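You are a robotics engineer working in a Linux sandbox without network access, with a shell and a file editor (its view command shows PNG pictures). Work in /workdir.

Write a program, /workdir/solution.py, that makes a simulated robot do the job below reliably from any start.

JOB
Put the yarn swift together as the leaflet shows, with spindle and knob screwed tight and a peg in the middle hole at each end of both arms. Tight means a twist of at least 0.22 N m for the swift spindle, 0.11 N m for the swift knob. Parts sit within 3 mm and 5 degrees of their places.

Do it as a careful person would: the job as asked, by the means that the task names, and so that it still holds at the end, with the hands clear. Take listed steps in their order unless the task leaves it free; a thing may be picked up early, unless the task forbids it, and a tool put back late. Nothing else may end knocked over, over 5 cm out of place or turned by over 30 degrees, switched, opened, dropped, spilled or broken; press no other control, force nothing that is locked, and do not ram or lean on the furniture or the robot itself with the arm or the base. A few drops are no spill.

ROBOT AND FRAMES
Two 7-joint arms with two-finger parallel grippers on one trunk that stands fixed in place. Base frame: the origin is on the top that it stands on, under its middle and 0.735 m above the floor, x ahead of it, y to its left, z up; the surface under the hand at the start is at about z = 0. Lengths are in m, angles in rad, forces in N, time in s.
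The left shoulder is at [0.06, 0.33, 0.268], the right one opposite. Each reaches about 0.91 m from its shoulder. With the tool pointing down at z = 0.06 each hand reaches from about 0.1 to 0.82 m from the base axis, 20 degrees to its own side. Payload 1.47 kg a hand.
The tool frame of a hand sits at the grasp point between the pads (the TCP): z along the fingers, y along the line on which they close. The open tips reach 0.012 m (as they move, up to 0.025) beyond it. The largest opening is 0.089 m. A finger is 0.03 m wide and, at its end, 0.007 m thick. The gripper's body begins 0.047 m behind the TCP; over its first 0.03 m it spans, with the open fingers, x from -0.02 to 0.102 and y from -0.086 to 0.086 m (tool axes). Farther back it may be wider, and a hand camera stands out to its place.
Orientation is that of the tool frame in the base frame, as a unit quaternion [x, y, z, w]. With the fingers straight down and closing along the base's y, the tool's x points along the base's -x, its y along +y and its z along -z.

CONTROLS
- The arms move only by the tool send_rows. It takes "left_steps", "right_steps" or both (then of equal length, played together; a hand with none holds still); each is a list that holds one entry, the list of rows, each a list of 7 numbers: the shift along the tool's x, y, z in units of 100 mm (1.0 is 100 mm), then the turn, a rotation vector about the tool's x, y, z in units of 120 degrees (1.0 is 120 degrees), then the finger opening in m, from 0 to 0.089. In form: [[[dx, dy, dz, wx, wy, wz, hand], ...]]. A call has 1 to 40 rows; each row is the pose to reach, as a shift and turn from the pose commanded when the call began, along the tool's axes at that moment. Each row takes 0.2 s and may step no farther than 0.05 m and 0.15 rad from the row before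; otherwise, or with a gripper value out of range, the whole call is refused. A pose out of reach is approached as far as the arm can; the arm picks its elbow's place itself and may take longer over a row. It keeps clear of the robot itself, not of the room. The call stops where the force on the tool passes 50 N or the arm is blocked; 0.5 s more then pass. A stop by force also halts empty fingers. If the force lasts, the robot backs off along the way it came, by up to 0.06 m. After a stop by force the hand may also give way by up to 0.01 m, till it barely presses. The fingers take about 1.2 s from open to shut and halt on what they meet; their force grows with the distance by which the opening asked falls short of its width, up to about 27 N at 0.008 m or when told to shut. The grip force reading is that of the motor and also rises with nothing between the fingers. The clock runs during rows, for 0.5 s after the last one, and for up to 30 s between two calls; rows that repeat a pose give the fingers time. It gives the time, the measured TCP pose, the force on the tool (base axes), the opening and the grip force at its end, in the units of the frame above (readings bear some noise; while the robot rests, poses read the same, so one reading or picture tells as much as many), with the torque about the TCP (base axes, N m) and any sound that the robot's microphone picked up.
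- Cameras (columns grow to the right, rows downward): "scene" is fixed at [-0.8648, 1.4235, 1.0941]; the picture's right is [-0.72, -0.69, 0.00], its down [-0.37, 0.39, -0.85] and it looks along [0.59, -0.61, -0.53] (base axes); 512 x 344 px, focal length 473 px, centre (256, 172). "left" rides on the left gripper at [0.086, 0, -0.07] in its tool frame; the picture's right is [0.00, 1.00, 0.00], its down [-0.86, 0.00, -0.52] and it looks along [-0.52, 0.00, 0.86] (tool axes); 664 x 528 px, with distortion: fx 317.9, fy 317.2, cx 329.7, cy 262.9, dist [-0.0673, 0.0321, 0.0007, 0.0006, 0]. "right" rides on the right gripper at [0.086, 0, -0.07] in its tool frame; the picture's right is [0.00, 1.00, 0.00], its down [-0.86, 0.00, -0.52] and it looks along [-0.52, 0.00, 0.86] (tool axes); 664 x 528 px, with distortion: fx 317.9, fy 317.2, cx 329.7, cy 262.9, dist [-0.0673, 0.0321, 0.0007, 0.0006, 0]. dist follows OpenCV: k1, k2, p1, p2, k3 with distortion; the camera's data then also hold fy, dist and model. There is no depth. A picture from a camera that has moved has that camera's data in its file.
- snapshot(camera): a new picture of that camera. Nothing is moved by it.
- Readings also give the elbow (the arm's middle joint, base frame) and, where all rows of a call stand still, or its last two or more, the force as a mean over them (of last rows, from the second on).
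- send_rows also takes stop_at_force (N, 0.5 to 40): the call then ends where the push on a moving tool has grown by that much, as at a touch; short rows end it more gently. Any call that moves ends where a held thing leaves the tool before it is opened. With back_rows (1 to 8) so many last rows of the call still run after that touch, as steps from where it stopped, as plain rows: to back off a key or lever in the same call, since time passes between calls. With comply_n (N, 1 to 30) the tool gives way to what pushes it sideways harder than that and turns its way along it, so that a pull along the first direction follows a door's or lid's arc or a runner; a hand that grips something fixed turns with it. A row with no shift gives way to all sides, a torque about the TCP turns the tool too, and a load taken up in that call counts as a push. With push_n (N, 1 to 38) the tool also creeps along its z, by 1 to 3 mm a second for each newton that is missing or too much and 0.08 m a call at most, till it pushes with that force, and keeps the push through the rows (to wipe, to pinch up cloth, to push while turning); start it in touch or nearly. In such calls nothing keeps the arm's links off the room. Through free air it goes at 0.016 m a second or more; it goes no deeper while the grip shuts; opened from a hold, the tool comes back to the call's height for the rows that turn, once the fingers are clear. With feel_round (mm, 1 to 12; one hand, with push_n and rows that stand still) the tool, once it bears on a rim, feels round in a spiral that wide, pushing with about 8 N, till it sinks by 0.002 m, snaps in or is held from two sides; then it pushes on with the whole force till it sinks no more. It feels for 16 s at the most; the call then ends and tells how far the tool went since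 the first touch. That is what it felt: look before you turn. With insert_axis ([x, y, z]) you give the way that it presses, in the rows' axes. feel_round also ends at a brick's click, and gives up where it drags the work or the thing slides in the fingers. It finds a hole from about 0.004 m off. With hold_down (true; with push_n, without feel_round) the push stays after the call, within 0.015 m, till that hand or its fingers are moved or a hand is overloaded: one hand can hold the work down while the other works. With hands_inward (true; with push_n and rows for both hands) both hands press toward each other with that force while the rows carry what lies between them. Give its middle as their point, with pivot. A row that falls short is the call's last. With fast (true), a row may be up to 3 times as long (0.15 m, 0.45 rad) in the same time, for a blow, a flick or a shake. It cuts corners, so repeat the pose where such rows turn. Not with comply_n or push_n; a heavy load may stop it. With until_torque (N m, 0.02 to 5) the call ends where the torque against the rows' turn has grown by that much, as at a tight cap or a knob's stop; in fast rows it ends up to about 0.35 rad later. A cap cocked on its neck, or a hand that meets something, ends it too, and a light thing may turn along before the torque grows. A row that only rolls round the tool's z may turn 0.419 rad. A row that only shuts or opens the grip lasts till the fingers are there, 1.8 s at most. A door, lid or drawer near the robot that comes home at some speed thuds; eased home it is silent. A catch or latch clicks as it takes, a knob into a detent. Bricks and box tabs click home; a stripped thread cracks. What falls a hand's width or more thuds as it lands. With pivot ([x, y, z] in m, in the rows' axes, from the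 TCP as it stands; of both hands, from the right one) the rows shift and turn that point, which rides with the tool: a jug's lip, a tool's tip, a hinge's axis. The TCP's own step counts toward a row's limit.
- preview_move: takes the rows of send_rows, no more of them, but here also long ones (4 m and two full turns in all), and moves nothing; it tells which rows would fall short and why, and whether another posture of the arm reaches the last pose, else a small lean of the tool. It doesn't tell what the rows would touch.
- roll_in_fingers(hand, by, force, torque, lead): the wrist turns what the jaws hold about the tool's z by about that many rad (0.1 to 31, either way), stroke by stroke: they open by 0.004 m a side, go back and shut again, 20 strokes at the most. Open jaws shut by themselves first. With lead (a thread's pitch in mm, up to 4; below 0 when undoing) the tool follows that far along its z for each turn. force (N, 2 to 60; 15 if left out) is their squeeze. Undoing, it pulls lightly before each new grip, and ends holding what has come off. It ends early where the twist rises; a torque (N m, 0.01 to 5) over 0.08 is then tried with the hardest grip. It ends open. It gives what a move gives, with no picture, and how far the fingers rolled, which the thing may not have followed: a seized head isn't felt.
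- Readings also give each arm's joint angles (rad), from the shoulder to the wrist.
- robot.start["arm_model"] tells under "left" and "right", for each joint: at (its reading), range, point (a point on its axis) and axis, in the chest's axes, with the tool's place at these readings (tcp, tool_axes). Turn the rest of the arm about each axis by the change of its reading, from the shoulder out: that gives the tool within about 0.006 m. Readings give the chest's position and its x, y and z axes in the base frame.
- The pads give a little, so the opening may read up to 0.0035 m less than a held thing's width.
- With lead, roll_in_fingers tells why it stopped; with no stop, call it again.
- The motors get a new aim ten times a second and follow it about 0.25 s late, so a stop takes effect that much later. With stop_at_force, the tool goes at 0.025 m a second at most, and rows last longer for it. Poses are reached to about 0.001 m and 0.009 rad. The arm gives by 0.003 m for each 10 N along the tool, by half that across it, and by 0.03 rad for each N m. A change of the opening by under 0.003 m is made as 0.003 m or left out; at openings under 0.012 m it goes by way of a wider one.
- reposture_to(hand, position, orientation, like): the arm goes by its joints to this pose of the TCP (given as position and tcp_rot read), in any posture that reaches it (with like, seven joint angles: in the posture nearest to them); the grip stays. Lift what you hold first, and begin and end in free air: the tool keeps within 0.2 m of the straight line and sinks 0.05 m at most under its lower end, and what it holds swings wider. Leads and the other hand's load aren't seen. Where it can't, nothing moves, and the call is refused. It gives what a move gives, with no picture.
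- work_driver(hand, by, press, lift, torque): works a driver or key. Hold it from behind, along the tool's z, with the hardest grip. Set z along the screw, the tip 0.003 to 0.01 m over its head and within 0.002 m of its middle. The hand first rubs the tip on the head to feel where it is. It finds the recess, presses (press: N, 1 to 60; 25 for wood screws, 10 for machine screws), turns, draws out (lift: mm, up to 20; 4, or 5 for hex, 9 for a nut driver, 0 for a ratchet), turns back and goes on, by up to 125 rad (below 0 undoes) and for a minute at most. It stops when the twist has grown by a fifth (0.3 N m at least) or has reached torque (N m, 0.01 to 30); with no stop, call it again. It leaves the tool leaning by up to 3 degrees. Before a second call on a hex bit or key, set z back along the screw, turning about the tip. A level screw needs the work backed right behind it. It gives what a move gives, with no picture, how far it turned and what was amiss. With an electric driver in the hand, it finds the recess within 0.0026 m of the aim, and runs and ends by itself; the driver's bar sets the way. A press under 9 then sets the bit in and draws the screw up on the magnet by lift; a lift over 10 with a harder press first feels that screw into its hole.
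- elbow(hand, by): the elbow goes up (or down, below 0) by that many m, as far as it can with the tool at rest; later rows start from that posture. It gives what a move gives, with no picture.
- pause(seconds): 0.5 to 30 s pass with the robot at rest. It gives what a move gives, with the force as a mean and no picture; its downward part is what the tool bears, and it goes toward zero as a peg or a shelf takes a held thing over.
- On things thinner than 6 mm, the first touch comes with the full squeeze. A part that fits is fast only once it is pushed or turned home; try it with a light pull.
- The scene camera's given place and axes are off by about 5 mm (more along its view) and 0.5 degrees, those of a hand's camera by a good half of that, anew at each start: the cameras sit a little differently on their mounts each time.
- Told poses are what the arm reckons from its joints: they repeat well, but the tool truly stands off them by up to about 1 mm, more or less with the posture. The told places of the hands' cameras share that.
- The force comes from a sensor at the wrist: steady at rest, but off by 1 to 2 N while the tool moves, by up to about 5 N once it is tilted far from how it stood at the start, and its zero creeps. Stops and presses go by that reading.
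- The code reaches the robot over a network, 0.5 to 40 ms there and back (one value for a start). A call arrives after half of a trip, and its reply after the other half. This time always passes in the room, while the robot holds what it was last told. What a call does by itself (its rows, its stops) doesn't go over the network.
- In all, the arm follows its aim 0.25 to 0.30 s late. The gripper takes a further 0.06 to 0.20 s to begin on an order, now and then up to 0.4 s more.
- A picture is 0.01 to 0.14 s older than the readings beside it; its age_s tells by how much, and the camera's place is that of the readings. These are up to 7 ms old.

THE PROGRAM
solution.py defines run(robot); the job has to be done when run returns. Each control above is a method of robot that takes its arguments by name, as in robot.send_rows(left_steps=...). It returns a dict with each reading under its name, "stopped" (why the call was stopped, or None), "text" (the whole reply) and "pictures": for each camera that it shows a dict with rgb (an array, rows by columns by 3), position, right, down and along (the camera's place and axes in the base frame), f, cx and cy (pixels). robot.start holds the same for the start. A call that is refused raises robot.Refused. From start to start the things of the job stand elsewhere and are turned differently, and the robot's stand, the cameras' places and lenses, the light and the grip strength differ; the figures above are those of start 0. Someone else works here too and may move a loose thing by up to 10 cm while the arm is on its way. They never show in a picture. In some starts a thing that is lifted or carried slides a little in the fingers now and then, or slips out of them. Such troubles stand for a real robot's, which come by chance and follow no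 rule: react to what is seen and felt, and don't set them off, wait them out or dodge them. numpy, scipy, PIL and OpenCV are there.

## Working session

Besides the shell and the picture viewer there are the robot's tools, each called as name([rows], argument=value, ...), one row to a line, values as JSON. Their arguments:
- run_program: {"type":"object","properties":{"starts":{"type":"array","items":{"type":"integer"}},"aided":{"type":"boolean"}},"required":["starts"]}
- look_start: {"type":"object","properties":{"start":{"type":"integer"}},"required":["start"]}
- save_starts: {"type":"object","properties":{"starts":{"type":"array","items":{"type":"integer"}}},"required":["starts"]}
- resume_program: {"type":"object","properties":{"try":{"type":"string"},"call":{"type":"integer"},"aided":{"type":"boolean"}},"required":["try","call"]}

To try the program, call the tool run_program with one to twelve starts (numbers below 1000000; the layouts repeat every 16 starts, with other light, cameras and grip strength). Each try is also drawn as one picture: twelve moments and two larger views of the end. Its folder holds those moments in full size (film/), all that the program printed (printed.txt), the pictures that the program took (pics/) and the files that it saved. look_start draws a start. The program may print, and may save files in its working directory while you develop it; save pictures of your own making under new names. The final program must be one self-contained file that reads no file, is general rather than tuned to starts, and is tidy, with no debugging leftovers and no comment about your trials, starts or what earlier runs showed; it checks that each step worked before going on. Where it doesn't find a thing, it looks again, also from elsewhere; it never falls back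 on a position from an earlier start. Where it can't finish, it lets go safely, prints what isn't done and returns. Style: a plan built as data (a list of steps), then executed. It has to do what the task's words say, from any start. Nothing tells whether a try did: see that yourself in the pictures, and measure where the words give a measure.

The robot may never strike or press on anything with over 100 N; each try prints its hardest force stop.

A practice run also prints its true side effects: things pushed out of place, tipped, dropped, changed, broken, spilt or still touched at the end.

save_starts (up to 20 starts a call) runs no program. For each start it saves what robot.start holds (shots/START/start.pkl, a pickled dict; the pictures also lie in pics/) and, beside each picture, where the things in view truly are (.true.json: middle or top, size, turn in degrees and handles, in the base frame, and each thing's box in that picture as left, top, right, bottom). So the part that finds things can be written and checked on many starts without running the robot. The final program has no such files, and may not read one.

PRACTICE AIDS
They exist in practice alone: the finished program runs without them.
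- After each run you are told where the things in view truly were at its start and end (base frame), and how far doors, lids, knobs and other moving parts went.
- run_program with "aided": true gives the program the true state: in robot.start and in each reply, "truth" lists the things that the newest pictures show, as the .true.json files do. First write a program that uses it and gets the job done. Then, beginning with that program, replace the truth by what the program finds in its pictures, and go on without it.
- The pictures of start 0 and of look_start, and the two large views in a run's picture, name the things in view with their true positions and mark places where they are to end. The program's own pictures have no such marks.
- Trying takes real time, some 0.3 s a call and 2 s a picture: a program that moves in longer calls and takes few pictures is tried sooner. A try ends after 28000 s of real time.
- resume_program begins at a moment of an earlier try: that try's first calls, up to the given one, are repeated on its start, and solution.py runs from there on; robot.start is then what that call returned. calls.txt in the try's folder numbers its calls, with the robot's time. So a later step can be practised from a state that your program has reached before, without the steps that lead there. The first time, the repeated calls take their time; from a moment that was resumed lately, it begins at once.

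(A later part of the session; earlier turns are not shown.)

```bash
cd /workdir && cat src/d_hand.py
```

```text
# ---------------------------------------------------------------- room to move

GRIPPER_BOXES = [((-0.02, 0.102), (-0.05, 0.05), (-0.077, -0.047)), ((-0.04, 0.11), (-0.06, 0.06), (-0.12, -0.077)),
                 ((-0.06, -0.04), (-0.025, 0.025), (-0.125, -0.077)), ((-0.05, 0.05), (-0.06, 0.06), (-0.3, -0.12))]
FULL_OPENING = 0.089


@functools.lru_cache
def gripper_points(opening):
    return np.vstack([surface(sides, 0.008) for sides in finger_boxes(opening)]
                     + [surface(sides, 0.017) for sides in GRIPPER_BOXES])


def drawn_back(frame, distance):
    """A tool pose moved out to that distance from the nearer arm's base; a leaning tool goes out backward."""
    offset = min(((frame[:3, 3] - each)[:2] for each in SHOULDERS.values()), key=norm)
    way = 0.2 * offset / norm(offset) - frame[:2, 2] * (frame[:2, 2] @ offset < 0)
    return shift(*way / norm(way) * max(distance - norm(offset), 0)) @ frame


class Terrain:
    """The heights of all that stands on the table, each thing widened by a margin."""
    ORIGIN, SIZE = np.array([-0.4, -1.1]), np.array([700, 1100])

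    def __init__(self, scene, margin, *without):
        self.scene = scene
        solids = [apply(part.pose, corners) for part in scene.known(*without) for corners, _ in part.shape.solids]
        heights = np.zeros(self.SIZE[::-1], np.float32)
        for solid in sorted(solids + STANDS, key=lambda solid: solid[:, 2].max()):
            fill(heights, solid, self.ORIGIN, solid[:, 2].max())
        self.heights = cv2.dilate(heights, disc(2 * margin))

    def clearance(self, points):
        """The least height of the points over what is under them."""
        if self.scene.board is None:
            return points[..., 2].min(-1) - LEAFLET_TOP
        cells = ((points[..., :2] - self.ORIGIN) / CELL).round().astype(int).clip(0, self.SIZE - 1)
        floor = np.maximum(self.scene.ground(points), self.scene.leaflet(points))
        return (points[..., 2] - np.maximum(floor, self.heights[cells[..., 1], cells[..., 0]])).min(-1)


# ---------------------------------------------------------------- a hand

TWIST_RANGE = (-2 * PI + 0.25, -0.25)   # of the tool's yaw against the arm's azimuth
GIVE = np.array([0.00015, 0.00015, 0.0003])     # how the arm yields along the tool's axes, per N


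class Hand:
    """One arm with its gripper and camera.  aim is the commanded pose, tcp the measured one."""

    def __init__(self, robot, side):
        self.robot, self.side, self.shoulder = robot, side, SHOULDERS[side]
        self.outward = 1 if side == 'left' else -1
        self.mount = np.zeros(6)
        self.load = self.grip = self.taken_at = None    # the part held, its pose in the tool's frame, the tool's then
        self.read(robot.start)
        self.aim, self.opening = self.tcp, FULL_OPENING

    def read(self, reply):
        def reading(name):
            return np.array(reply[f'{self.side}_{name}'])
        self.tcp = pose(reading('position'), Rotation.from_quat(reading('tcp_rot')).as_rotvec())
        self.force, self.torque, self.width = reading('wrist_force'), reading('ft_torque'), float(reading('width'))
        self.twist = self.outward * reading('joint angles')[6] - PI

    def look(self):
        reply = self.robot.snapshot(camera=self.side)
        return View(reply['pictures'][self.side], self.mount, self.tcp, self.width)

    # Poses round the shoulder: radius, azimuth, height, twist, and the tool's lean about two level axes.

    def polar(self, frame, twist=-PI):
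        offset = frame[:3, 3] - self.shoulder
        azimuth = heading(offset)
        turned = about(z=-azimuth) @ frame @ DOWN
        leaning = lean(turned[:3, 2])
        yaw = heading((pose(turn=-leaning) @ turned)[:3, 0])
        return np.array([norm(offset[:2]), azimuth, frame[2, 3], twist + wrap(yaw - twist), *leaning[:2]])

    def unpolar(self, radius, azimuth, height, twist, lean_x=0.0, lean_y=0.0):
        return (shift(*self.shoulder[:2], height) @ about(z=azimuth) @ shift(radius)
                @ about(lean_x, lean_y) @ tool(twist))

    def arc(self, start, end):
        change = end - start
        length = norm([change[0], change[1] * max(start[0], end[0]), change[2]])
        turn = (norm(change[4:]) + abs(change[1] + change[3])
                + abs(change[1]) * max(norm(start[4:]), norm(end[4:])))
        count = math.ceil(max(length / 0.04, turn / 0.13) - 1e-6)
        return [self.unpolar(*(start + change * k / count)) for k in range(1, count + 1)]

    def strain(self, frame):
        """A guess at how awkward a pose is for the arm; infinite where it is plainly out of reach."""
        points = apply(frame, [(0, -0.03, -0.09), (0, 0.03, -0.09), (0, 0, -0.3)])     # the palm's sides, the wrist
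        room = min((norm((points - each)[:, :2], axis=1) - (0.128, 0.128, 0.178)).min() for each in SHOULDERS.values())
        stretch, twist = norm(points[2] - self.shoulder), self.polar(frame)[3]
        if room < 0 or stretch > 0.725 or not TWIST_RANGE[0] < twist < TWIST_RANGE[1]:
            return math.inf
        return max(0.07 - room, 0) * 10 + max(stretch - 0.6, 0) * 8 + 0.02 * (twist + PI) ** 2

    def body(self, sag=0.0):
        """Points of the gripper and its load, which may sag that far to either side, in the tool's frame."""
        if self.load is None:
            return gripper_points(self.opening)
        return np.vstack([gripper_points(round(self.width, 3))]
                         + [self.load.at(about(y=angle) @ self.grip).skin() for angle in {-sag, sag}])

    def ways(self, start, end, terrain, keep_out):
        """Ways between two polar poses, as (height, stops), that do their turning that far from the arms' bases."""
        body = self.body(sag=0.1)
        first, last = (self.polar(drawn_back(self.unpolar(*each), keep_out), each[3]) for each in (start, end))
        swept = np.eye(6)[3] * (last[1] - first[1])
        for detour in ([], [np.r_[first[:3], last[3:]] + swept], [np.r_[last[:3], first[3:]] - swept],
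                       [np.r_[0.36, (first[1:] + last[1:]) / 2]]):
            if all(TWIST_RANGE[0] < each[3] < TWIST_RANGE[1] for each in detour):
                stops = np.array([start, first, *detour, last, end]) * (1, 1, 0, 1, 1, 1)
                needs = [0.018 - terrain.clearance(apply(np.array([self.unpolar(*a)] + self.arc(a, b)), body)).min()
                         for a, b in zip(stops, stops[1:])]
                stops[:, 2] = np.max([needs[:1] + needs, needs + needs[-1:],
                                      [start[2]] * 2 + [min(start[2], end[2])] * len(detour) + [end[2]] * 2], axis=0)
                yield max(needs) + 0.02 * len(detour), [start, *stops, end]

    def route(self, goal, terrain):
        """Poses to the goal, if there is a way: straight up, across as low as the terrain allows, and straight down."""
        start, end = self.polar(self.aim, self.twist), self.polar(goal)
        far = norm((self.aim - goal)[:2, 3]) > 0.05 or norm(end[3:] - start[3:]) > 0.5
        for keep_out in (0.27 * far, 0):
            ways = itertools.islice(self.ways(start, end, terrain, keep_out), None if far else 1)
            height, stops = min(ways, key=lambda way: way[0])
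            if height < 0.4:
                return [each for a, b in zip(stops, stops[1:]) for each in self.arc(a, b)] + [goal]
        return []

    def rows(self, poses, opening):
        rows, last = [], np.zeros(3)
        for step in inv(self.aim) @ np.array(poses):
            turn = turn_of(step)
            last = min((turn * (1 + laps * 2 * PI / max(norm(turn), 1e-9)) for laps in (0, -1, 1, -2)),
                       key=lambda each: norm(each - last))
            rows.append([*map(float, step[:3, 3] / 0.1), *map(float, last / (2 * PI / 3)), float(opening)])
        return {self.side + '_steps': [rows]}

    def reaches(self, poses, opening):
        poses = poses[::-math.ceil(len(poses) / 36)][::-1]
        try:
            return self.robot.preview_move(**self.rows(poses, opening))['text'].startswith('every row is in reach')
        except self.robot.Refused:
            return False

    def send(self, poses, **options):
        """One call through the poses.  Returns whether it was stopped."""
        reply = self.robot.send_rows(**self.rows(poses, self.opening), **options)
        self.read(reply)
        (distance, angle), (miss, turn_miss) = apart(self.aim, poses[-1]), apart(poses[-1], self.tcp)
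        lost = reply['stopped'] or miss > 0.005 or turn_miss > 0.05
        trust = 1.0 if lost else min(1.0, 10 * distance + angle)
        self.aim = between(poses[-1], self.tcp, trust)
        if self.load is not None:
            self.load.pose = self.tcp @ self.grip
            if self.width < self.load.shape.width - 0.007:
                part, self.load = self.load, None
                part.astray = True
                raise Setback(f'the {part.name} slipped out of the {self.side} hand')
        return bool(reply['stopped'])

    def play(self, poses):
        """Go through the poses in free air and come to rest."""
        poses = poses + poses[-1:] * 2
        for k in range(0, len(poses), 22):
            chunk = poses[k:k + 22]
            if self.send(chunk) or apart(self.tcp, chunk[-1])[0] > 0.012 or apart(self.tcp, chunk[-1])[1] > 0.1:
                raise Setback(f'the {self.side} hand was held up on its way')

    def glide(self, goal, step=0.03):
        self.play(line(self.aim, goal, step))

    def rise(self, by, step=0.02):
        self.glide(shift(z=by) @ self.aim, step)

    def lower(self, height, force, step):
        """Go straight down to that height, or till the force grows by that much.  Returns whether it touched."""
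        goal = shift(z=height - self.aim[2, 3]) @ self.aim
        poses = line(self.aim, goal, step)
        for k in range(0, len(poses), 40):
            if self.send(poses[k:k + 40], stop_at_force=force):
                self.aim = shift(z=self.tcp[2, 3] - height) @ goal
                return True
        return False

    def descend(self, goal, what):
        """Go over the goal and straight down to it, round something; a touch at the very end is no matter."""
        self.glide(shift(z=self.aim[2, 3] - goal[2, 3]) @ goal)
        if self.lower(goal[2, 3], 5, 0.004):
            if self.tcp[2, 3] > goal[2, 3] + 0.003:
                raise Setback(f'the fingers met something on their way down to {what}')
            self.rise(0.002)

    def circle(self, centre, first, last):
        """Go once round a pose, on a level spiral from the first radius to the last."""
        shares = np.linspace(0, 1, 7 + round(2500 * (first + last)))
        places = (first + shares * (last - first)) * np.exp(2j * PI * shares)
        self.send([shift(place.real, place.imag) @ centre for place in (*places, places[-1])])

    def roll(self, angle, step, **options):
        """Turn about the tool's axis, clockwise from above.  Returns whether it was stopped."""
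        count = min(math.ceil(abs(angle) / step), 40)
        return self.send([self.aim @ about(z=angle * k / count) for k in range(1, count + 1)], **options)

    def set_opening(self, opening):
        if opening != self.opening:
            self.opening = opening
            self.send([self.aim])

    def ease(self, free_force):
        """Give way till the force reads as it did in free air."""
        axes = self.tcp[:3, :3]
        self.send([shift(*axes @ (GIVE * ((self.force - free_force) @ axes))) @ self.aim] * 2)
        self.aim = self.tcp
```

```bash
cd /workdir && cat src/e_work.py
```

```text
# ---------------------------------------------------------------- handling parts

YAWS = np.arange(24) * PI / 12
TIP = finger_reach(0.0)
HOVER = 0.05    # how far above a grasp the hand stops to look
PITCHES = (0, -0.25, 0.25, -0.42, 0.42, -0.55, 0.55, 0.75, 0.95)
# The height at which a standing part is gripped, and how far the finger tips go beyond that.
GRIP_POINTS = {RING: (0.004, 0.003), KNOB: (0.008, 0.003), SPINDLE: (0.008, 0.003), PEG: (0.08, 0.022)}
SLIDES = [pose((x, 0, z), (0, turn, 0)) for x, z, turn in box((-0.007, 0, 0.007), (0, 0.006), (-0.15, 0, 0.15))]


@dataclass
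class Option:
    """A tool pose that would serve for something."""
    cost: float
    hand: Hand
    tcp: np.ndarray
    above: float = HOVER        # the height from which the hand comes down to it
    opening: float = None       # of the fingers, if it is to change
    part: Part = None           # that is to be gripped
    direct: bool = False        # whether the part can go from this grip straight to its place

    @property
    def hover(self):
        return shift(z=self.above) @ self.tcp

    def like(self, other):
        return self.hand is other.hand and close(self.tcp, other.tcp)


def grips(part):
    """Ways to take a part as it lies: the tool's pose, how much higher it may stand, its drawback, if it is direct."""
    shape, frame, axis = part.shape, part.pose, part.pose[:3, 2]
    if shape.length:
        along = pose(part.middle, (0, 0, heading(frame[:3, 0]))) @ about(y=-math.asin(frame[2, 0]))
        for end, (offset, drawback) in itertools.product((0, PI), ((0.038, 0), (0.055, 0.5), (0.0, 0.2))):
            yield (along @ about(z=end) @ shift(offset, 0, TIP + 0.003 - shape.height / 2) @ tool(0), 0.006, drawback,
                   offset > 0 and tilt(frame) < 0.25)
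    elif axis[2] > 0.6:
        (height, beyond), leaning = GRIP_POINTS[shape], tilt(frame) > 0.09
        centre = apply(frame, [(0, 0, height)])[0]
        for yaw, pitch in itertools.product(heading(axis) + np.array([0, PI]) if leaning else YAWS, PITCHES):
            for offset in (0,) if shape is PEG else (0.011,) if pitch > 0.6 else (0, -0.008, 0.008):
                square = not leaning and abs(pitch) + 30 * abs(offset) < (0.5 if shape is RING else 0.1)
                yield (pose(centre) @ tool(yaw, pitch) @ shift(offset, 0, beyond - TIP), 0.0035,
                       abs(pitch) + 20 * abs(offset), shape is PEG or square)
    else:
        centre = apply(frame, [(0, 0, 0.05 if shape is PEG else shape.height / 2)])[0]
        for end, pitch in itertools.product((PI, 0), PITCHES):
            slope = math.asin(axis[2]) - pitch      # of the tool, once the part is upright
            yield (pose(centre) @ tool(heading(axis) + end, pitch) @ shift(z=-0.014), 0.012, 3 * abs(slope - 0.35),
                   end == PI and 0.2 < slope < 0.6 and shape is not KNOB)


def pinched(part):
    """A part's pose in the tool's frame, once the closing pads have centred and squared it."""
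    axis = part.pose[:3, 1 if part.shape.length else 2]
    wanted = axis * ((0, 1, 0) if part.shape.length else (1, 0, 1))
    return pose(part.middle * (1, 0, 1), np.cross(axis, wanted / norm(wanted))) @ shift(*-part.middle) @ part.pose


def turns(shape):
    """The turns about its axis that leave a part looking the same."""
    return [about(z=yaw) for yaw in ((0, PI) if shape.length else YAWS)]


def in_the_way(part, bar):
    """Whether a loose part lies under a bar's place, or so near it that the fingers would find no room."""
    return bar.gap(part.skin(), 2) < 0.008 or bar.gap([part.middle], 2) < part.shape.width / 2 + 0.03


class Bench:
    """The two hands at the table: seeing, taking and setting down."""

    def __init__(self, robot, parts):
        self.scene = Scene(parts)
        self.parts = self.scene.parts
        self.left, self.right = self.hands = [Hand(robot, side) for side in SHOULDERS]

    def other(self, hand):
        return self.left if hand is self.right else self.right

    def mounted(self):
        return [part for part in self.scene.known() if part.base]

    # Getting about

    def route(self, hand, goal):
        for margin in (0.014, 0.001):
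            if poses := hand.route(goal, Terrain(self.scene, margin, *filter(None, [hand.load]))):
                return poses
        raise Setback(f'the {hand.side} hand has no clear way')

    def park(self, hand):
        """Move a hand out to its side, unless it is holding something."""
        rest = hand.unpolar(0.42, 1.4 * hand.outward, 0.33, -PI)
        if hand.opening > 0 and apart(hand.tcp, rest)[0] > 0.03:
            hand.play(self.route(hand, rest))

    def travel(self, hand, goal):
        self.park(self.other(hand))
        hand.play(self.route(hand, goal))

    def first_in_reach(self, options, what, failed=()):
        """The cheapest of the options that the arm can reach, leaving out those like one that has failed."""
        failed = list(failed)
        for option in sorted((each for each in options if each.cost < math.inf), key=lambda each: each.cost):
            if len(failed) < 150 and not any(map(option.like, failed)):
                hand = option.hand
                self.park(self.other(hand))
                with contextlib.suppress(Setback):
                    if hand.reaches(self.route(hand, option.hover) + [option.tcp], option.opening or hand.opening):
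                        return option
                failed.append(option)
        raise Setback(f'no hand has a free way {what}')

    # Seeing

    def survey(self, radius=0.37):
        """Pictures of the whole table, by hand."""
        views = {}
        for hand in self.hands:
            for azimuth in (1.15, 0.4, -0.35, -1.1):
                self.travel(hand, hand.unpolar(radius, azimuth * hand.outward, 0.33, -PI) @ about(y=0.1))
                views.setdefault(hand, []).append(hand.look())
        return views

    def calibrate(self, hand, foot, views):
        """Find how the camera sits on the hand, by looking at the foot from all round."""
        azimuth = heading(foot.middle - hand.shoulder)
        for twist, height in ((-2.6, 0.2), (-0.8, 0.1), (-2.2, 0.075), (-3.8, 0.075), (-5.3, 0.1)):
            self.travel(hand, shift(*foot.middle[:2], height) @ tool(azimuth + twist))
            views = views + [hand.look()]
        hand.mount[:] = 0
        found = fit([foot.at(squared(foot))], views, FLAT, reach=14, mount=hand.mount)
        if min(found.share(view=len(views) - k) for k in range(1, 6)) < 0.3 or found.quality < 0.7:
            hand.mount[:] = 0
            raise Setback(f'the {hand.side} camera does not see the {foot.name} in the same place from all sides')

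    def locate(self, part, hand):
        """Measure a loose part from where the hand stands; if it is not where it was, look farther and farther."""
        views = [hand.look()]
        found = measure(part, views, self.scene.known(part), reach=14)
        if found.quality < 0.7:
            nearby = self.scene.search(part, views, around=part.middle, radius=0.15)
            found = nearby if nearby and nearby.quality > found.quality else found
        if found.quality > 0.55:
            part.pose = found.pose
        else:
            self.seek(part)

    def overlook(self, place):
        """Two pictures of a place, from well above it."""
        hand = min(self.hands, key=lambda hand: abs(norm((place - hand.shoulder)[:2]) - 0.33))
        radius, azimuth = hand.polar(pose(place))[:2]
        views = []
        for turn in (-0.2, 0.2):
            self.travel(hand, hand.unpolar(np.clip(radius + 0.03, 0.27, 0.55), azimuth + turn, 0.26, -PI + 2 * turn))
            views.append(hand.look())
        return views

    def seek(self, part):
        """Find a part that is missing: first from above its last place, then all over the table."""
        found, part.astray = None, False
        if part.pose is not None:
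            last, part.pose = part.middle, None
            found = self.scene.search(part, self.overlook(last), around=last)
        for radius in (0.3, 0.45):
            found = found or self.scene.search(part, sum(self.survey(radius).values(), []))
        if found is None:
            raise Setback(f'the {part.name} is nowhere to be seen')
        part.pose = found.pose

    def sight_swift(self, views, moves=(np.eye(4),)):
        """Measure where the swift stands and how its arms are swung.  Moves are guesses at how it was shifted."""
        parts = [part for part in self.mounted() if part.shape is not PEG]
        pegs = [(part, inv(part.base.pose) @ part.pose) for part in self.mounted() if part.shape is PEG]

        def attempt(move, swing):
            guess = [part.at(move @ part.pose @ about(z=swing * (part.shape in ARMS))) for part in parts]
            return fit(guess, views, LEVEL, swing=0.1, reach=14, others=self.scene.known(*parts))

        found = max((attempt(move, 0) for move in moves), key=Fit.share)
        if found.share() < 0.6 and any(part.shape in ARMS for part in parts):
            found = max([found] + [attempt(moves[0], swing) for swing in np.arange(-0.75, 0.8, 0.1)], key=Fit.share)
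        if found.share() < 0.45:
            raise Setback('the swift is not seen where it stood')
        for part, fitted in zip(parts, found.parts):
            part.pose = fitted.pose
        for peg, offset in pegs:
            peg.pose = peg.base.pose @ offset

    def find_swift(self):
        """Look for the swift from above, also some way from where it stood."""
        foot = self.parts['lower foot']
        views = self.overlook(foot.middle)
        try:
            self.sight_swift(views)
        except Setback:
            loose = Scene([part for part in self.scene.known() if not part.base], self.scene.board)
            moves = [frame @ about(z=yaw) @ inv(foot.pose) for yaw in np.arange(4) * PI / 2
                     for frame in loose.candidates(foot, UPRIGHT, views, foot.middle, 0.15)]
            self.sight_swift(views, [np.eye(4)] + [move for move in moves if move[0, 0] > 0.7])

    def sight_load(self, hand, view):
        """Measure how the load sits in the fingers; it is taken to have slid only where that fits clearly better."""
        load, pads = hand.load, hand.tcp @ shift(z=0.015)

        def attempt(slide, slack):
            guess = load.at(pads @ slide @ inv(pads) @ load.pose)
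            return fit([guess], [view], slack, pads, reach=11, others=self.scene.known(load))

        found = attempt(np.eye(4), IN_FINGERS)
        slid = max((attempt(slide, SLIDING) for slide in (SLIDES if found.quality < 0.75 else [np.eye(4)])),
                   key=lambda each: each.quality)
        found = slid if slid.quality > found.quality + 0.15 else found
        if found.share() < 0.3:
            raise Setback(f'the {load.name} is not seen in the fingers as it was taken')
        load.pose, hand.grip = found.pose, inv(hand.tcp) @ found.pose

    def in_place(self, part, views):
        """Whether a mounted part is seen where it belongs."""
        found = fit([part], views, IN_PLACE, reach=8, others=self.scene.known(part))
        return found.share() > 0.4 and apart(found.pose, part.pose)[0] < 0.003 and tilt(found.pose) < 0.07

    # Taking and setting down

    def grasp_options(self, part, seat):
        terrain, options = Terrain(self.scene, 0.003, part), []
        seats = np.array([(part.pose if seat is None else seat) @ turn for turn in turns(part.shape)])
        for tcp, spare, drawback, direct in grips(part):
            for gap, cramped in ((0.018, 0), (0.009, 0.6)):
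                opening = round(part.shape.width + gap + 0.004 * (part.shape is PEG), 3)
                points = np.vstack([gripper_points(opening), gripper_points(part.shape.width)])
                rise = max(0.0008 - terrain.clearance(apply(tcp, points)), 0)
                if rise <= spare:
                    break
            else:
                continue
            tcp = shift(z=rise) @ tcp
            for hand in self.hands:
                cost = hand.strain(tcp)
                if cost < math.inf:
                    onward = min(hand.strain(each) for each in seats @ inv(part.pose) @ tcp) if direct else math.inf
                    distance, angle = apart(hand.aim, shift(z=HOVER) @ tcp)
                    cost += drawback + cramped + 100 * rise + min(onward, 4) + min(10 * distance + angle, 0.5)
                    options.append(Option(cost, hand, tcp, opening=opening, part=part, direct=onward < 4))
        return options

    def take(self, part, seat=None, alike=()):
        """Get hold of the part, in a grip from which it can go to its seat if there is one.

        If one of the alike parts is easier to take, the two change names.
        """
        if part.pose is None or part.astray:
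            self.seek(part)
        what, failed = f'to the {part.name}', []
        for _ in range(6):
            options = [option for each in (part, *alike) for option in self.grasp_options(each, seat)]
            planned = self.first_in_reach(options, what, failed)
            part.pose, planned.part.pose, hand = planned.part.pose, part.pose, planned.hand
            self.travel(hand, planned.hover)
            hand.set_opening(planned.opening)
            self.locate(part, hand)
            options = [each for each in self.grasp_options(part, seat) if each.hand is hand and close(each.hover, hand.aim)]
            try:
                grasp = self.first_in_reach(options, what)
            except Setback:
                failed.append(planned)
                continue
            hand.set_opening(grasp.opening)
            self.close_on(hand, part, grasp.tcp)
            return grasp
        raise Setback(f'no grasp on the {part.name} holds good at a close look')

    def pick(self, part, seat=None, alike=()):
        grasp = self.take(part, seat, alike)
        grasp.hand.rise(0.02, step=0.005)
        return grasp

    def close_on(self, hand, part, tcp):
        """Come down round the part, see that it is still there, and grip it."""
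        hand.descend(tcp, f'the {part.name}')
        found = fit([part], [hand.look()], BETWEEN_FINGERS, shift(*part.middle), reach=8, others=self.scene.known(part))
        if found.share() < 0.3 or apart(found.pose, part.pose)[0] > 0.005:
            raise Setback(f'the {part.name} is not between the fingers')
        opening = hand.opening
        hand.set_opening(0.0)
        if not -0.004 < hand.width - part.shape.width < 0.005:
            width = hand.width
            hand.set_opening(opening)
            raise Setback(f'the fingers closed to {width * 1000:.0f} mm, which is not the width of the {part.name}')
        hand.load, hand.grip, hand.taken_at = part, pinched(part.at(inv(hand.tcp) @ found.pose)), hand.tcp

    def release(self, hand):
        hand.load = None
        hand.set_opening(round(hand.width + 0.014, 3))

    def laying_options(self, hand):
        """Ways to lay the load, level or tilted as it was taken, on a spot of the board that the swift will not need."""
        part, terrain = hand.load, Terrain(self.scene, 0.018, hand.load)
        body = np.vstack([hand.body(), gripper_points(round(hand.width + 0.014, 3))])
        site = [Part('arm', LOWER_ARM, self.parts['lower foot'].pose @ about(z=yaw)) for yaw in (0, PI / 2)]
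        taken = part.at(hand.taken_at @ hand.grip)
        level = part.at(squared(taken, dip=0))
        yaws = YAWS[::3] - heading(taken.pose[:3, 0]) * bool(part.shape.length)
        spots = apply(self.scene.board.pose, box(np.arange(-0.4, 0.41, 0.04), np.arange(-0.11, 0.12, 0.037), (0,)))
        for drawback, lying in enumerate([level] if close(level.pose, taken.pose) else [level, taken]):
            centred = shift(*-lying.middle[:2], BOARD_TOP - apply(lying.pose, part.shape.corners)[:, 2].min()) @ lying.pose
            for spot, yaw in itertools.product(spots, yaws):
                laid = part.at(pose(spot, (0, 0, yaw)) @ centred)
                tcp = laid.pose @ inv(hand.grip)
                strain = hand.strain(tcp)
                if (strain < math.inf and terrain.clearance(apply(tcp, body)) > -0.003
                        and not any(in_the_way(laid, arm) for arm in site) and self.scene.off_board(laid.skin()).max() < 0):
                    distance, angle = apart(hand.aim, tcp)
                    crowding = 20 * max(0.28 - min(norm((spot - each)[:2]) for each in SHOULDERS.values()), 0)
                    yield Option(2 * drawback + strain + crowding + 3 * distance + 0.2 * angle, hand, tcp, 0.025)

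    def set_down(self, hand):
        """Put the load out of the hand: a standing peg back into its hole, anything else on a free spot."""
        part = hand.load
        if part.shape is PEG and tilt(hand.taken_at @ hand.grip) < 0.6:
            spot = Option(0, hand, hand.taken_at, 0.025)
        else:
            spot = self.first_in_reach(self.laying_options(hand), f'to set the {part.name} down')
        self.travel(hand, spot.hover)
        hand.lower(spot.tcp[2, 3] - 0.008, 3, 0.002)
        self.release(hand)
        part.pose = squared(part.at(spot.tcp @ hand.grip))
        hand.rise(HOVER)
        self.locate(part, hand)

    def fetch(self, part, seat):
        """Get the part into a hand that can seat it; set it down and take it anew if the first grip will not do."""
        alike = [each for each in self.scene.known(part) if each.shape is part.shape and not each.base]
        for _ in range(3):
            grasp = self.pick(part, seat, alike)
            if grasp.direct:
                return grasp.hand
            self.set_down(grasp.hand)
        raise Setback(f'the {part.name} cannot be gripped so that it reaches its place')
```

```bash
cd /workdir && cat src/f_job.py
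```

```text
# ---------------------------------------------------------------- the job

RADII = np.array([0, 0.6, 1.1, 1.6, 1.0, 0.4, 1.4, 2.0, 2.6, 2.0, 1.3, 0.6]) / 1000    # of the circles that seek a hole
PRELOAD = 0.0015            # how far the hand aims below a rim while it circles
PECK = 0.0042               # how far a peg is lowered between two looks
NUDGES = np.array([(0, 0, 0), (0, 0, 0), (0, 0.3, 0), (0, -0.3, 0), (1, 0, 0), (-1, 0, 0)]) / 1000     # after each miss
SEATED = 0.0018             # a part that stops less than this above its rest is in
STROKE = (-0.75, -5.45)     # the tool's twist at the beginning and the end of a screwing stroke
TRIES = 3                   # to put a part in, each after a fresh look
ATTEMPTS = 4                # for each step


class Job(Bench):
    """The steps that the plan is made of."""
    home = None     # the pose in which the lower foot was found

    def take_stock(self, step):
        """Find the board and all the parts."""
        views = self.survey()
        every = sum(views.values(), [])
        self.scene.find_board(every)
        foot = self.parts['lower foot']
        found = self.scene.search(foot, every, around=self.scene.board.middle, radius=0.13)
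        if found is None:
            raise Setback('the lower foot is not seen on the board')
        foot.pose = found.pose
        for hand in self.hands:
            self.calibrate(hand, foot, views[hand])
        for part in self.parts.values():
            if part.shape is not RACK:
                found = self.scene.search(part, every)
                part.pose = found.pose if found else part.pose
        self.scene.find_board(every)
        pegs = np.array([part.pose[:2, 3] for part in self.scene.known() if part.shape is PEG])
        if len(pegs) > 1:
            row = np.linalg.svd(pegs - pegs.mean(0))[2][0]
            self.parts['rack'].pose = pose((*pegs.mean(0), BOARD_TOP), (0, 0, heading(row)))
        foot.pose, foot.base = squared(foot), self.scene.board
        self.home = foot.pose

    # Putting a part on

    def seat(self, step):
        return self.parts[step.on].pose @ step.offset

    def put(self, step):
        """Bring a part to its seat, and see that it sits there."""
        part = self.parts[step.part]
        if not part.base:
            self.make_room(part.at(self.seat(step)))
            hand = self.fetch(part, self.seat(step))
            self.insert(hand, step)
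            self.sight_swift(views := [hand.look()])
            if self.in_place(part, views):
                return
        self.sight_swift(views := self.overlook(part.middle))
        if not self.in_place(part, views):
            part.base = None
            raise Setback(f'the {part.name} is not seen in its place')

    def make_room(self, bar):
        """Clear loose parts away from where a bar is to go."""
        for other in self.scene.known(bar) if bar.shape.length else ():
            if not other.base and other.shape not in (BLOCK, RACK) and in_the_way(other, bar):
                self.set_down(self.pick(other).hand)

    def choose_seating(self, hand, step):
        """How to turn the load on its seat, so that the hand has room and reach."""
        terrain, options, here = Terrain(self.scene, 0.004, hand.load), [], hand.polar(hand.aim, hand.twist)
        for turn in turns(hand.load.shape):
            tcp = shift(z=step.rest) @ self.seat(step) @ turn @ inv(hand.grip)
            if terrain.clearance(apply(tcp, gripper_points(round(hand.width + 0.014, 3)))) > -0.003:
                there = hand.polar(tcp)
                cost = hand.strain(tcp) + 0.1 * abs(there[1] + there[3] - here[1] - here[3])
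                if hand.load.shape is KNOB:     # leave the wrist a whole stroke
                    cost += abs(there[3] - STROKE[0])
                if hand.load.shape is PEG:      # the camera is least sure along the tool's x, and an arm gives way sideways
                    cost += 0.5 * abs(tcp[:3, 0] @ self.seat(step)[:3, 0])
                options.append(Option(cost, hand, tcp, step.entry - step.rest + 0.03))
        tcp = self.first_in_reach(options, f'to the place of the {step.part}').tcp
        return inv(shift(z=step.rest) @ self.seat(step)) @ tcp @ hand.grip

    def insert(self, hand, step):
        """Sight the load and its seat in one picture, bring them together and let go."""
        part = hand.load
        for _ in range(TRIES):
            turn = self.choose_seating(hand, step)
            self.travel(hand, shift(z=step.entry + 0.03) @ self.seat(step) @ turn @ inv(hand.grip))
            view, free_force = hand.look(), hand.force
            self.sight_load(hand, view)
            self.sight_swift([view])
            goal = self.seat(step) @ turn @ inv(hand.grip)
            hand.glide(shift(z=step.entry + 0.004) @ goal, 0.01)
            if step.enter(self, hand, step, free_force):
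                break
            hand.rise(goal[2, 3] + step.entry + 0.01 - hand.aim[2, 3], 0.004)
        else:
            raise Setback(f'the {part.name} does not go into its place')
        self.release(hand)
        part.pose, part.base = shift(z=step.rest) @ self.seat(step) @ turn, self.parts[step.on]
        hand.rise(HOVER)

    def feel_in(self, hand, step, free_force):
        """Lower the load till it rests; where it catches, circle with a light push till it sinks."""
        floor, caught = (hand.tcp - hand.load.pose + self.seat(step))[2, 3] + step.rest, math.inf
        while hand.lower(floor - 0.003, 3, 0.001) and hand.tcp[2, 3] > floor + SEATED:
            if hand.tcp[2, 3] < caught - 0.0012:
                caught, centre, laps = hand.tcp[2, 3], shift(z=-PRELOAD) @ hand.aim, zip(RADII, RADII[1:])
            for first, last in laps:
                hand.circle(centre, first, last)
                if hand.force[2] - free_force[2] < 1.2:
                    break
            else:
                return False
            hand.ease(free_force)
        hand.ease(free_force)
        return True

    def catch_thread(self, hand, step, free_force):
        """Feel the load onto its thread and give it a first turn; it is on if it then holds against a light pull."""
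        if not self.feel_in(hand, step, free_force):
            return False
        hand.roll(hand.twist - STROKE[1], 0.12, push_n=5, until_torque=0.15)
        hand.ease(free_force)
        holds = hand.send(line(hand.aim, shift(z=0.005) @ hand.aim, 0.0005), stop_at_force=2)
        hand.ease(free_force)
        return holds

    def steer_in(self, hand, step, _):
        """Lower a peg into its hole by sight, a little at a time.

        The arm rocks on the spindle at the least push, so a miss is not felt: it is seen as a dip of the arm.
        """
        peg, arm = hand.load, self.parts[step.on]
        nudges, nudge, level, inside = iter(NUDGES), np.zeros(3), -math.inf, False
        for _ in range(2 * len(NUDGES) + 6):
            view = hand.look()
            if not inside:
                self.sight_load(hand, view)
            seen = fit([arm], [view], ROCKING, others=self.scene.known(arm))
            if seen.share() < 0.4:
                break
            hole, tip = (seen.pose @ step.offset)[:3, 3], apply(peg.pose, [(0, 0, -step.entry)])[0]
            level, depth = max(level, hole[2]), hole[2] - tip[2]
            dip, inside = level - hole[2], depth > PECK - 0.0012
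            if depth > step.entry - 0.0012:
                return True
            if dip < 0.0012:
                down = min(max(depth, 0) + PECK, step.entry) - depth
            elif (nudge := next(nudges, None)) is not None:
                down = -dip - (0 if inside else max(depth, 0) + 0.001)
            else:
                break
            across = (hole - tip + hand.tcp[:3, :3] @ nudge) * (1, 1, 0) * (not inside or dip >= 0.0012)
            start = shift(*across) @ hand.aim if down > 0 else hand.aim
            hand.send(line(start, shift(*across[:2], -down) @ hand.aim, 0.0015), stop_at_force=2.5)
        return False

    # Screwing

    def on_axis(self, hand, part, twist):
        """The tool's pose for turning a standing part."""
        place = apply(part.pose, [(0, 0, 0.008 + TIP)])[0]
        return pose(place) @ tool(heading(place - hand.shoulder) + twist)

    def turner(self, part):
        return min(self.hands, key=lambda hand: hand.strain(self.on_axis(hand, part, -PI)))

    def straddle(self, hand, part, twist):
        """Come down round a mounted part, with open fingers."""
        self.travel(hand, shift(z=HOVER) @ self.on_axis(hand, part, twist))
        hand.set_opening(part.shape.width + 0.016)
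        self.sight_swift([hand.look()])
        hand.descend(self.on_axis(hand, part, twist), f'the {part.name}')

    def let_go(self, hand):
        self.release(hand)
        hand.aim = hand.tcp
        hand.rise(HOVER)

    def screw(self, step):
        """Turn a part down its thread, stroke by stroke, till it comes to bear on its seat."""
        part = self.parts[step.part]
        hand = self.turner(part)
        self.straddle(hand, part, STROKE[0])
        for _ in range(14):
            hand.set_opening(0.0)
            if hand.roll(hand.twist - STROKE[1], 0.12, push_n=7, until_torque=0.15):
                break
            hand.set_opening(part.shape.width + 0.012)
            part.pose = shift(z=max(self.seat(step)[2, 3] - part.pose[2, 3], -0.0009)) @ part.pose
            hand.aim = hand.tcp
            hand.roll(hand.twist - STROKE[0], 0.4)
            hand.glide(self.on_axis(hand, part, STROKE[0]))
        else:
            raise Setback(f'the {part.name} turns and turns without coming to bear')
        self.let_go(hand)
        part.pose = self.seat(step)
        self.sight_swift(views := [hand.look()])
        if not self.in_place(part, views) and not self.in_place(part, self.overlook(part.middle)):
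            raise Setback(f'the {part.name} has stopped turning, but is not seen down on its seat')

    def centre(self, step):
        """If the swift has crept over the board, slide it back by the part on its axis."""
        part, foot = self.parts[step.part], self.parts['lower foot']
        distance, angle = apart(foot.pose, self.home)
        if distance > 0.002 or angle > 0.03:
            hand = self.turner(part)
            self.straddle(hand, part, np.clip(hand.twist, STROKE[1], STROKE[0]))
            hand.set_opening(0.0)
            move = self.home @ inv(foot.pose)
            hand.play(line(hand.aim, move @ hand.aim, 0.002, 0.02))
            self.let_go(hand)
            for each in self.mounted():
                each.pose = move @ each.pose
            self.sight_swift([hand.look()])

    def steady(self):
        """Hold a foot by its end, leaning away from the middle.  Returns the hand that holds it."""
        feet, options = [self.parts['lower foot'], self.parts['upper foot']], []
        terrain = Terrain(self.scene, 0.003, *feet)
        for hand, foot, end, pitch in itertools.product(self.hands, feet, (0, PI), (-0.4, -0.25, -0.55)):
            tcp = foot.pose @ about(z=end) @ shift(0.1, 0, 0.018) @ tool(PI, pitch) @ shift(z=-0.015)
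            side = hand.outward * (tcp - foot.pose)[1, 3]
            if side > -0.03 and terrain.clearance(apply(tcp, gripper_points(0.048))) > 0:
                turner = self.other(hand).strain(self.on_axis(self.other(hand), feet[0], -PI))
                options.append(Option(hand.strain(tcp) + turner + abs(pitch + 0.4) - 15 * side, hand, tcp))
        hold = self.first_in_reach(options, 'to hold the feet')
        hand, grip = hold.hand, inv(feet[0].pose) @ hold.tcp
        self.travel(hand, hold.hover)
        hand.set_opening(0.048)
        self.sight_swift([hand.look()])
        hand.descend(feet[0].pose @ grip, 'the foot')
        hand.set_opening(0.0)
        return hand

    def tighten(self, step):
        """Twist a part till it bears the torque.  The feet are kept still by the other hand, or by a push."""
        part, holder, options = self.parts[step.part], None if step.push else self.steady(), []
        for hand, twist in itertools.product([self.other(holder)] if holder else self.hands, np.arange(-4.9, -0.7, 0.3)):
            tcp = self.on_axis(hand, part, twist)
            cost = hand.strain(tcp) + apart(hand.aim, tcp)[0]
            if holder:      # keep the camera on the far side
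                cost += 10 * (tcp @ about(z=0.2))[:3, 0] @ (holder.tcp - tcp)[:3, 3]
            options.append(Option(cost, hand, tcp))
        chosen = self.first_in_reach(options, f'to the {part.name}')
        hand, twist = chosen.hand, chosen.hand.polar(chosen.tcp)[3]
        self.straddle(hand, part, twist)
        push = {'push_n': step.push} if step.push else {}
        for torque in step.torques:     # a weak grip slips before it reaches the first
            hand.set_opening(0.0)
            if tight := hand.roll(0.48, 0.012, until_torque=torque, **push):
                break
            self.release(hand)
            hand.glide(self.on_axis(hand, part, twist))
        for each in filter(None, (hand, holder)):
            self.let_go(each)
            self.park(each)
        if not tight:
            self.screw(step)
            raise Setback(f'the {part.name} did not bear the twist')

    # Finishing

    def square_arms(self, step):
        """Swing the arms by a peg till they lie over the feet."""
        foot, arms = self.parts['lower foot'], [part for part in self.mounted() if part.shape in ARMS]
        for _ in range(4):
            self.find_swift()
            swing = np.mean([wrap(heading(arm.pose[:3, 0]) - heading(foot.pose[:3, 0]), PI / 2) for arm in arms])
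            if abs(swing) < 0.03:
                return
            peg = min((part for part in self.mounted() if part.shape is PEG),
                      key=lambda peg: min(hand.strain(self.on_axis(hand, peg, -PI)) for hand in self.hands))
            moves = [foot.pose @ about(z=-share * swing) @ inv(foot.pose)
                     for share in np.linspace(0, 1, 3 + round(abs(swing) / 0.02))]
            squared_poses = {part: moves[-1] @ part.pose for part in self.mounted() if part.shape in (*ARMS, PEG)}
            hand = self.take(peg).hand
            hand.play([placed(hand.aim, (move @ hand.aim)[:3, 3]) for move in moves])
            self.let_go(hand)
            for part, frame in squared_poses.items():
                part.pose = frame
        raise Setback('the arms do not stay over the feet')

    def empty_hands(self):
        for hand in self.hands:
            hand.aim = hand.tcp
            if hand.load is None and hand.opening == 0:
                self.let_go(hand)
        for hand in self.hands:
            if hand.load is not None:
                self.set_down(hand)

    def carry_out(self, step):
        """Do a step; after a setback, start it anew with empty hands and a fresh look.  Returns whether it is done."""
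        for attempt in range(ATTEMPTS):
            try:
                if attempt:
                    self.empty_hands()
                if attempt and self.mounted():
                    self.find_swift()
                step.action(self, step)
                return True
            except (Setback, self.left.robot.Refused) as setback:
                print(f'{step}: {setback}')
        return False

    def withdraw(self):
        """Leave with empty hands; a load that finds no free spot is lowered where it is till it rests."""
        try:
            self.empty_hands()
        except Setback as setback:
            print(setback)
        for hand in self.hands:
            try:
                if hand.load is not None:
                    hand.lower(0.0, 3, 0.003)
                    self.let_go(hand)
                self.park(hand)
            except Setback as setback:
                print(setback)


@dataclass
class Step:
    action: object
    part: str = ''
    on: str = ''                    # the part that it is placed by
    offset: np.ndarray = None       # its place in that part's frame
    entry: float = 0.0              # how far above its place it meets the rim or the tip
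    rest: float = 0.0               # how far above its place it comes to rest on a thread
    enter: object = Job.feel_in     # how it is brought home from there
    torques: tuple = ()             # the twist to reach, and the least that will do
    push: float = 0.0

    def __str__(self):
        return f"{self.action.__name__.replace('_', ' ')} {self.part}".strip()


PARTS = {'lower foot': LOWER_FOOT, 'upper foot': UPPER_FOOT, 'lower arm': LOWER_ARM, 'upper arm': UPPER_ARM,
         **{f'peg {k}': PEG for k in range(1, 5)}, 'spindle': SPINDLE, 'knob': KNOB,
         'lower ring': RING, 'upper ring': RING, 'block': BLOCK, 'rack': RACK}
CROSSWISE = about(z=PI / 2)
SPINDLE_PLACE = ('spindle', 'lower foot', shift(z=0.022))
KNOB_PLACE = ('knob', 'spindle', shift(z=0.0584))
PEG_PLACES = [(f'peg {k}', arm, shift(end * PEG_HOLES[1], 0, LOWER_ARM.height))
              for k, (arm, end) in enumerate(itertools.product(('lower arm', 'upper arm'), (1, -1)), 1)]

PLAN = [
    Step(Job.take_stock),
    Step(Job.put, 'upper foot', 'lower foot', CROSSWISE, entry=0.022),
    Step(Job.put, *SPINDLE_PLACE, entry=0.0165, rest=0.0063),
    Step(Job.screw, *SPINDLE_PLACE),
    Step(Job.centre, *SPINDLE_PLACE),
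    Step(Job.tighten, *SPINDLE_PLACE, torques=(0.4, 0.3)),
    Step(Job.put, 'lower ring', 'spindle', shift(z=0.0244), entry=0.0446),
    Step(Job.put, 'lower arm', 'lower foot', shift(z=0.0544), entry=0.0366),
    Step(Job.put, 'upper arm', 'lower arm', CROSSWISE, entry=0.0276),
    Step(Job.put, 'upper ring', 'spindle', shift(z=0.0504), entry=0.0186),
    Step(Job.put, *KNOB_PLACE, entry=0.0106, rest=0.0074, enter=Job.catch_thread),
    Step(Job.screw, *KNOB_PLACE),
    Step(Job.centre, *KNOB_PLACE),
    Step(Job.tighten, *KNOB_PLACE, torques=(0.21, 0.16), push=10),
    *(Step(Job.put, *place, entry=0.016, enter=Job.steer_in) for place in PEG_PLACES),
    Step(Job.square_arms),
]


def run(robot):
    job = Job(robot, [Part(name, shape) for name, shape in PARTS.items()])
    left_over = list(itertools.dropwhile(job.carry_out, PLAN))
    job.withdraw()
    print('Not done: ' + ', '.join(map(str, left_over)) if left_over else 'The swift is put together.')
```

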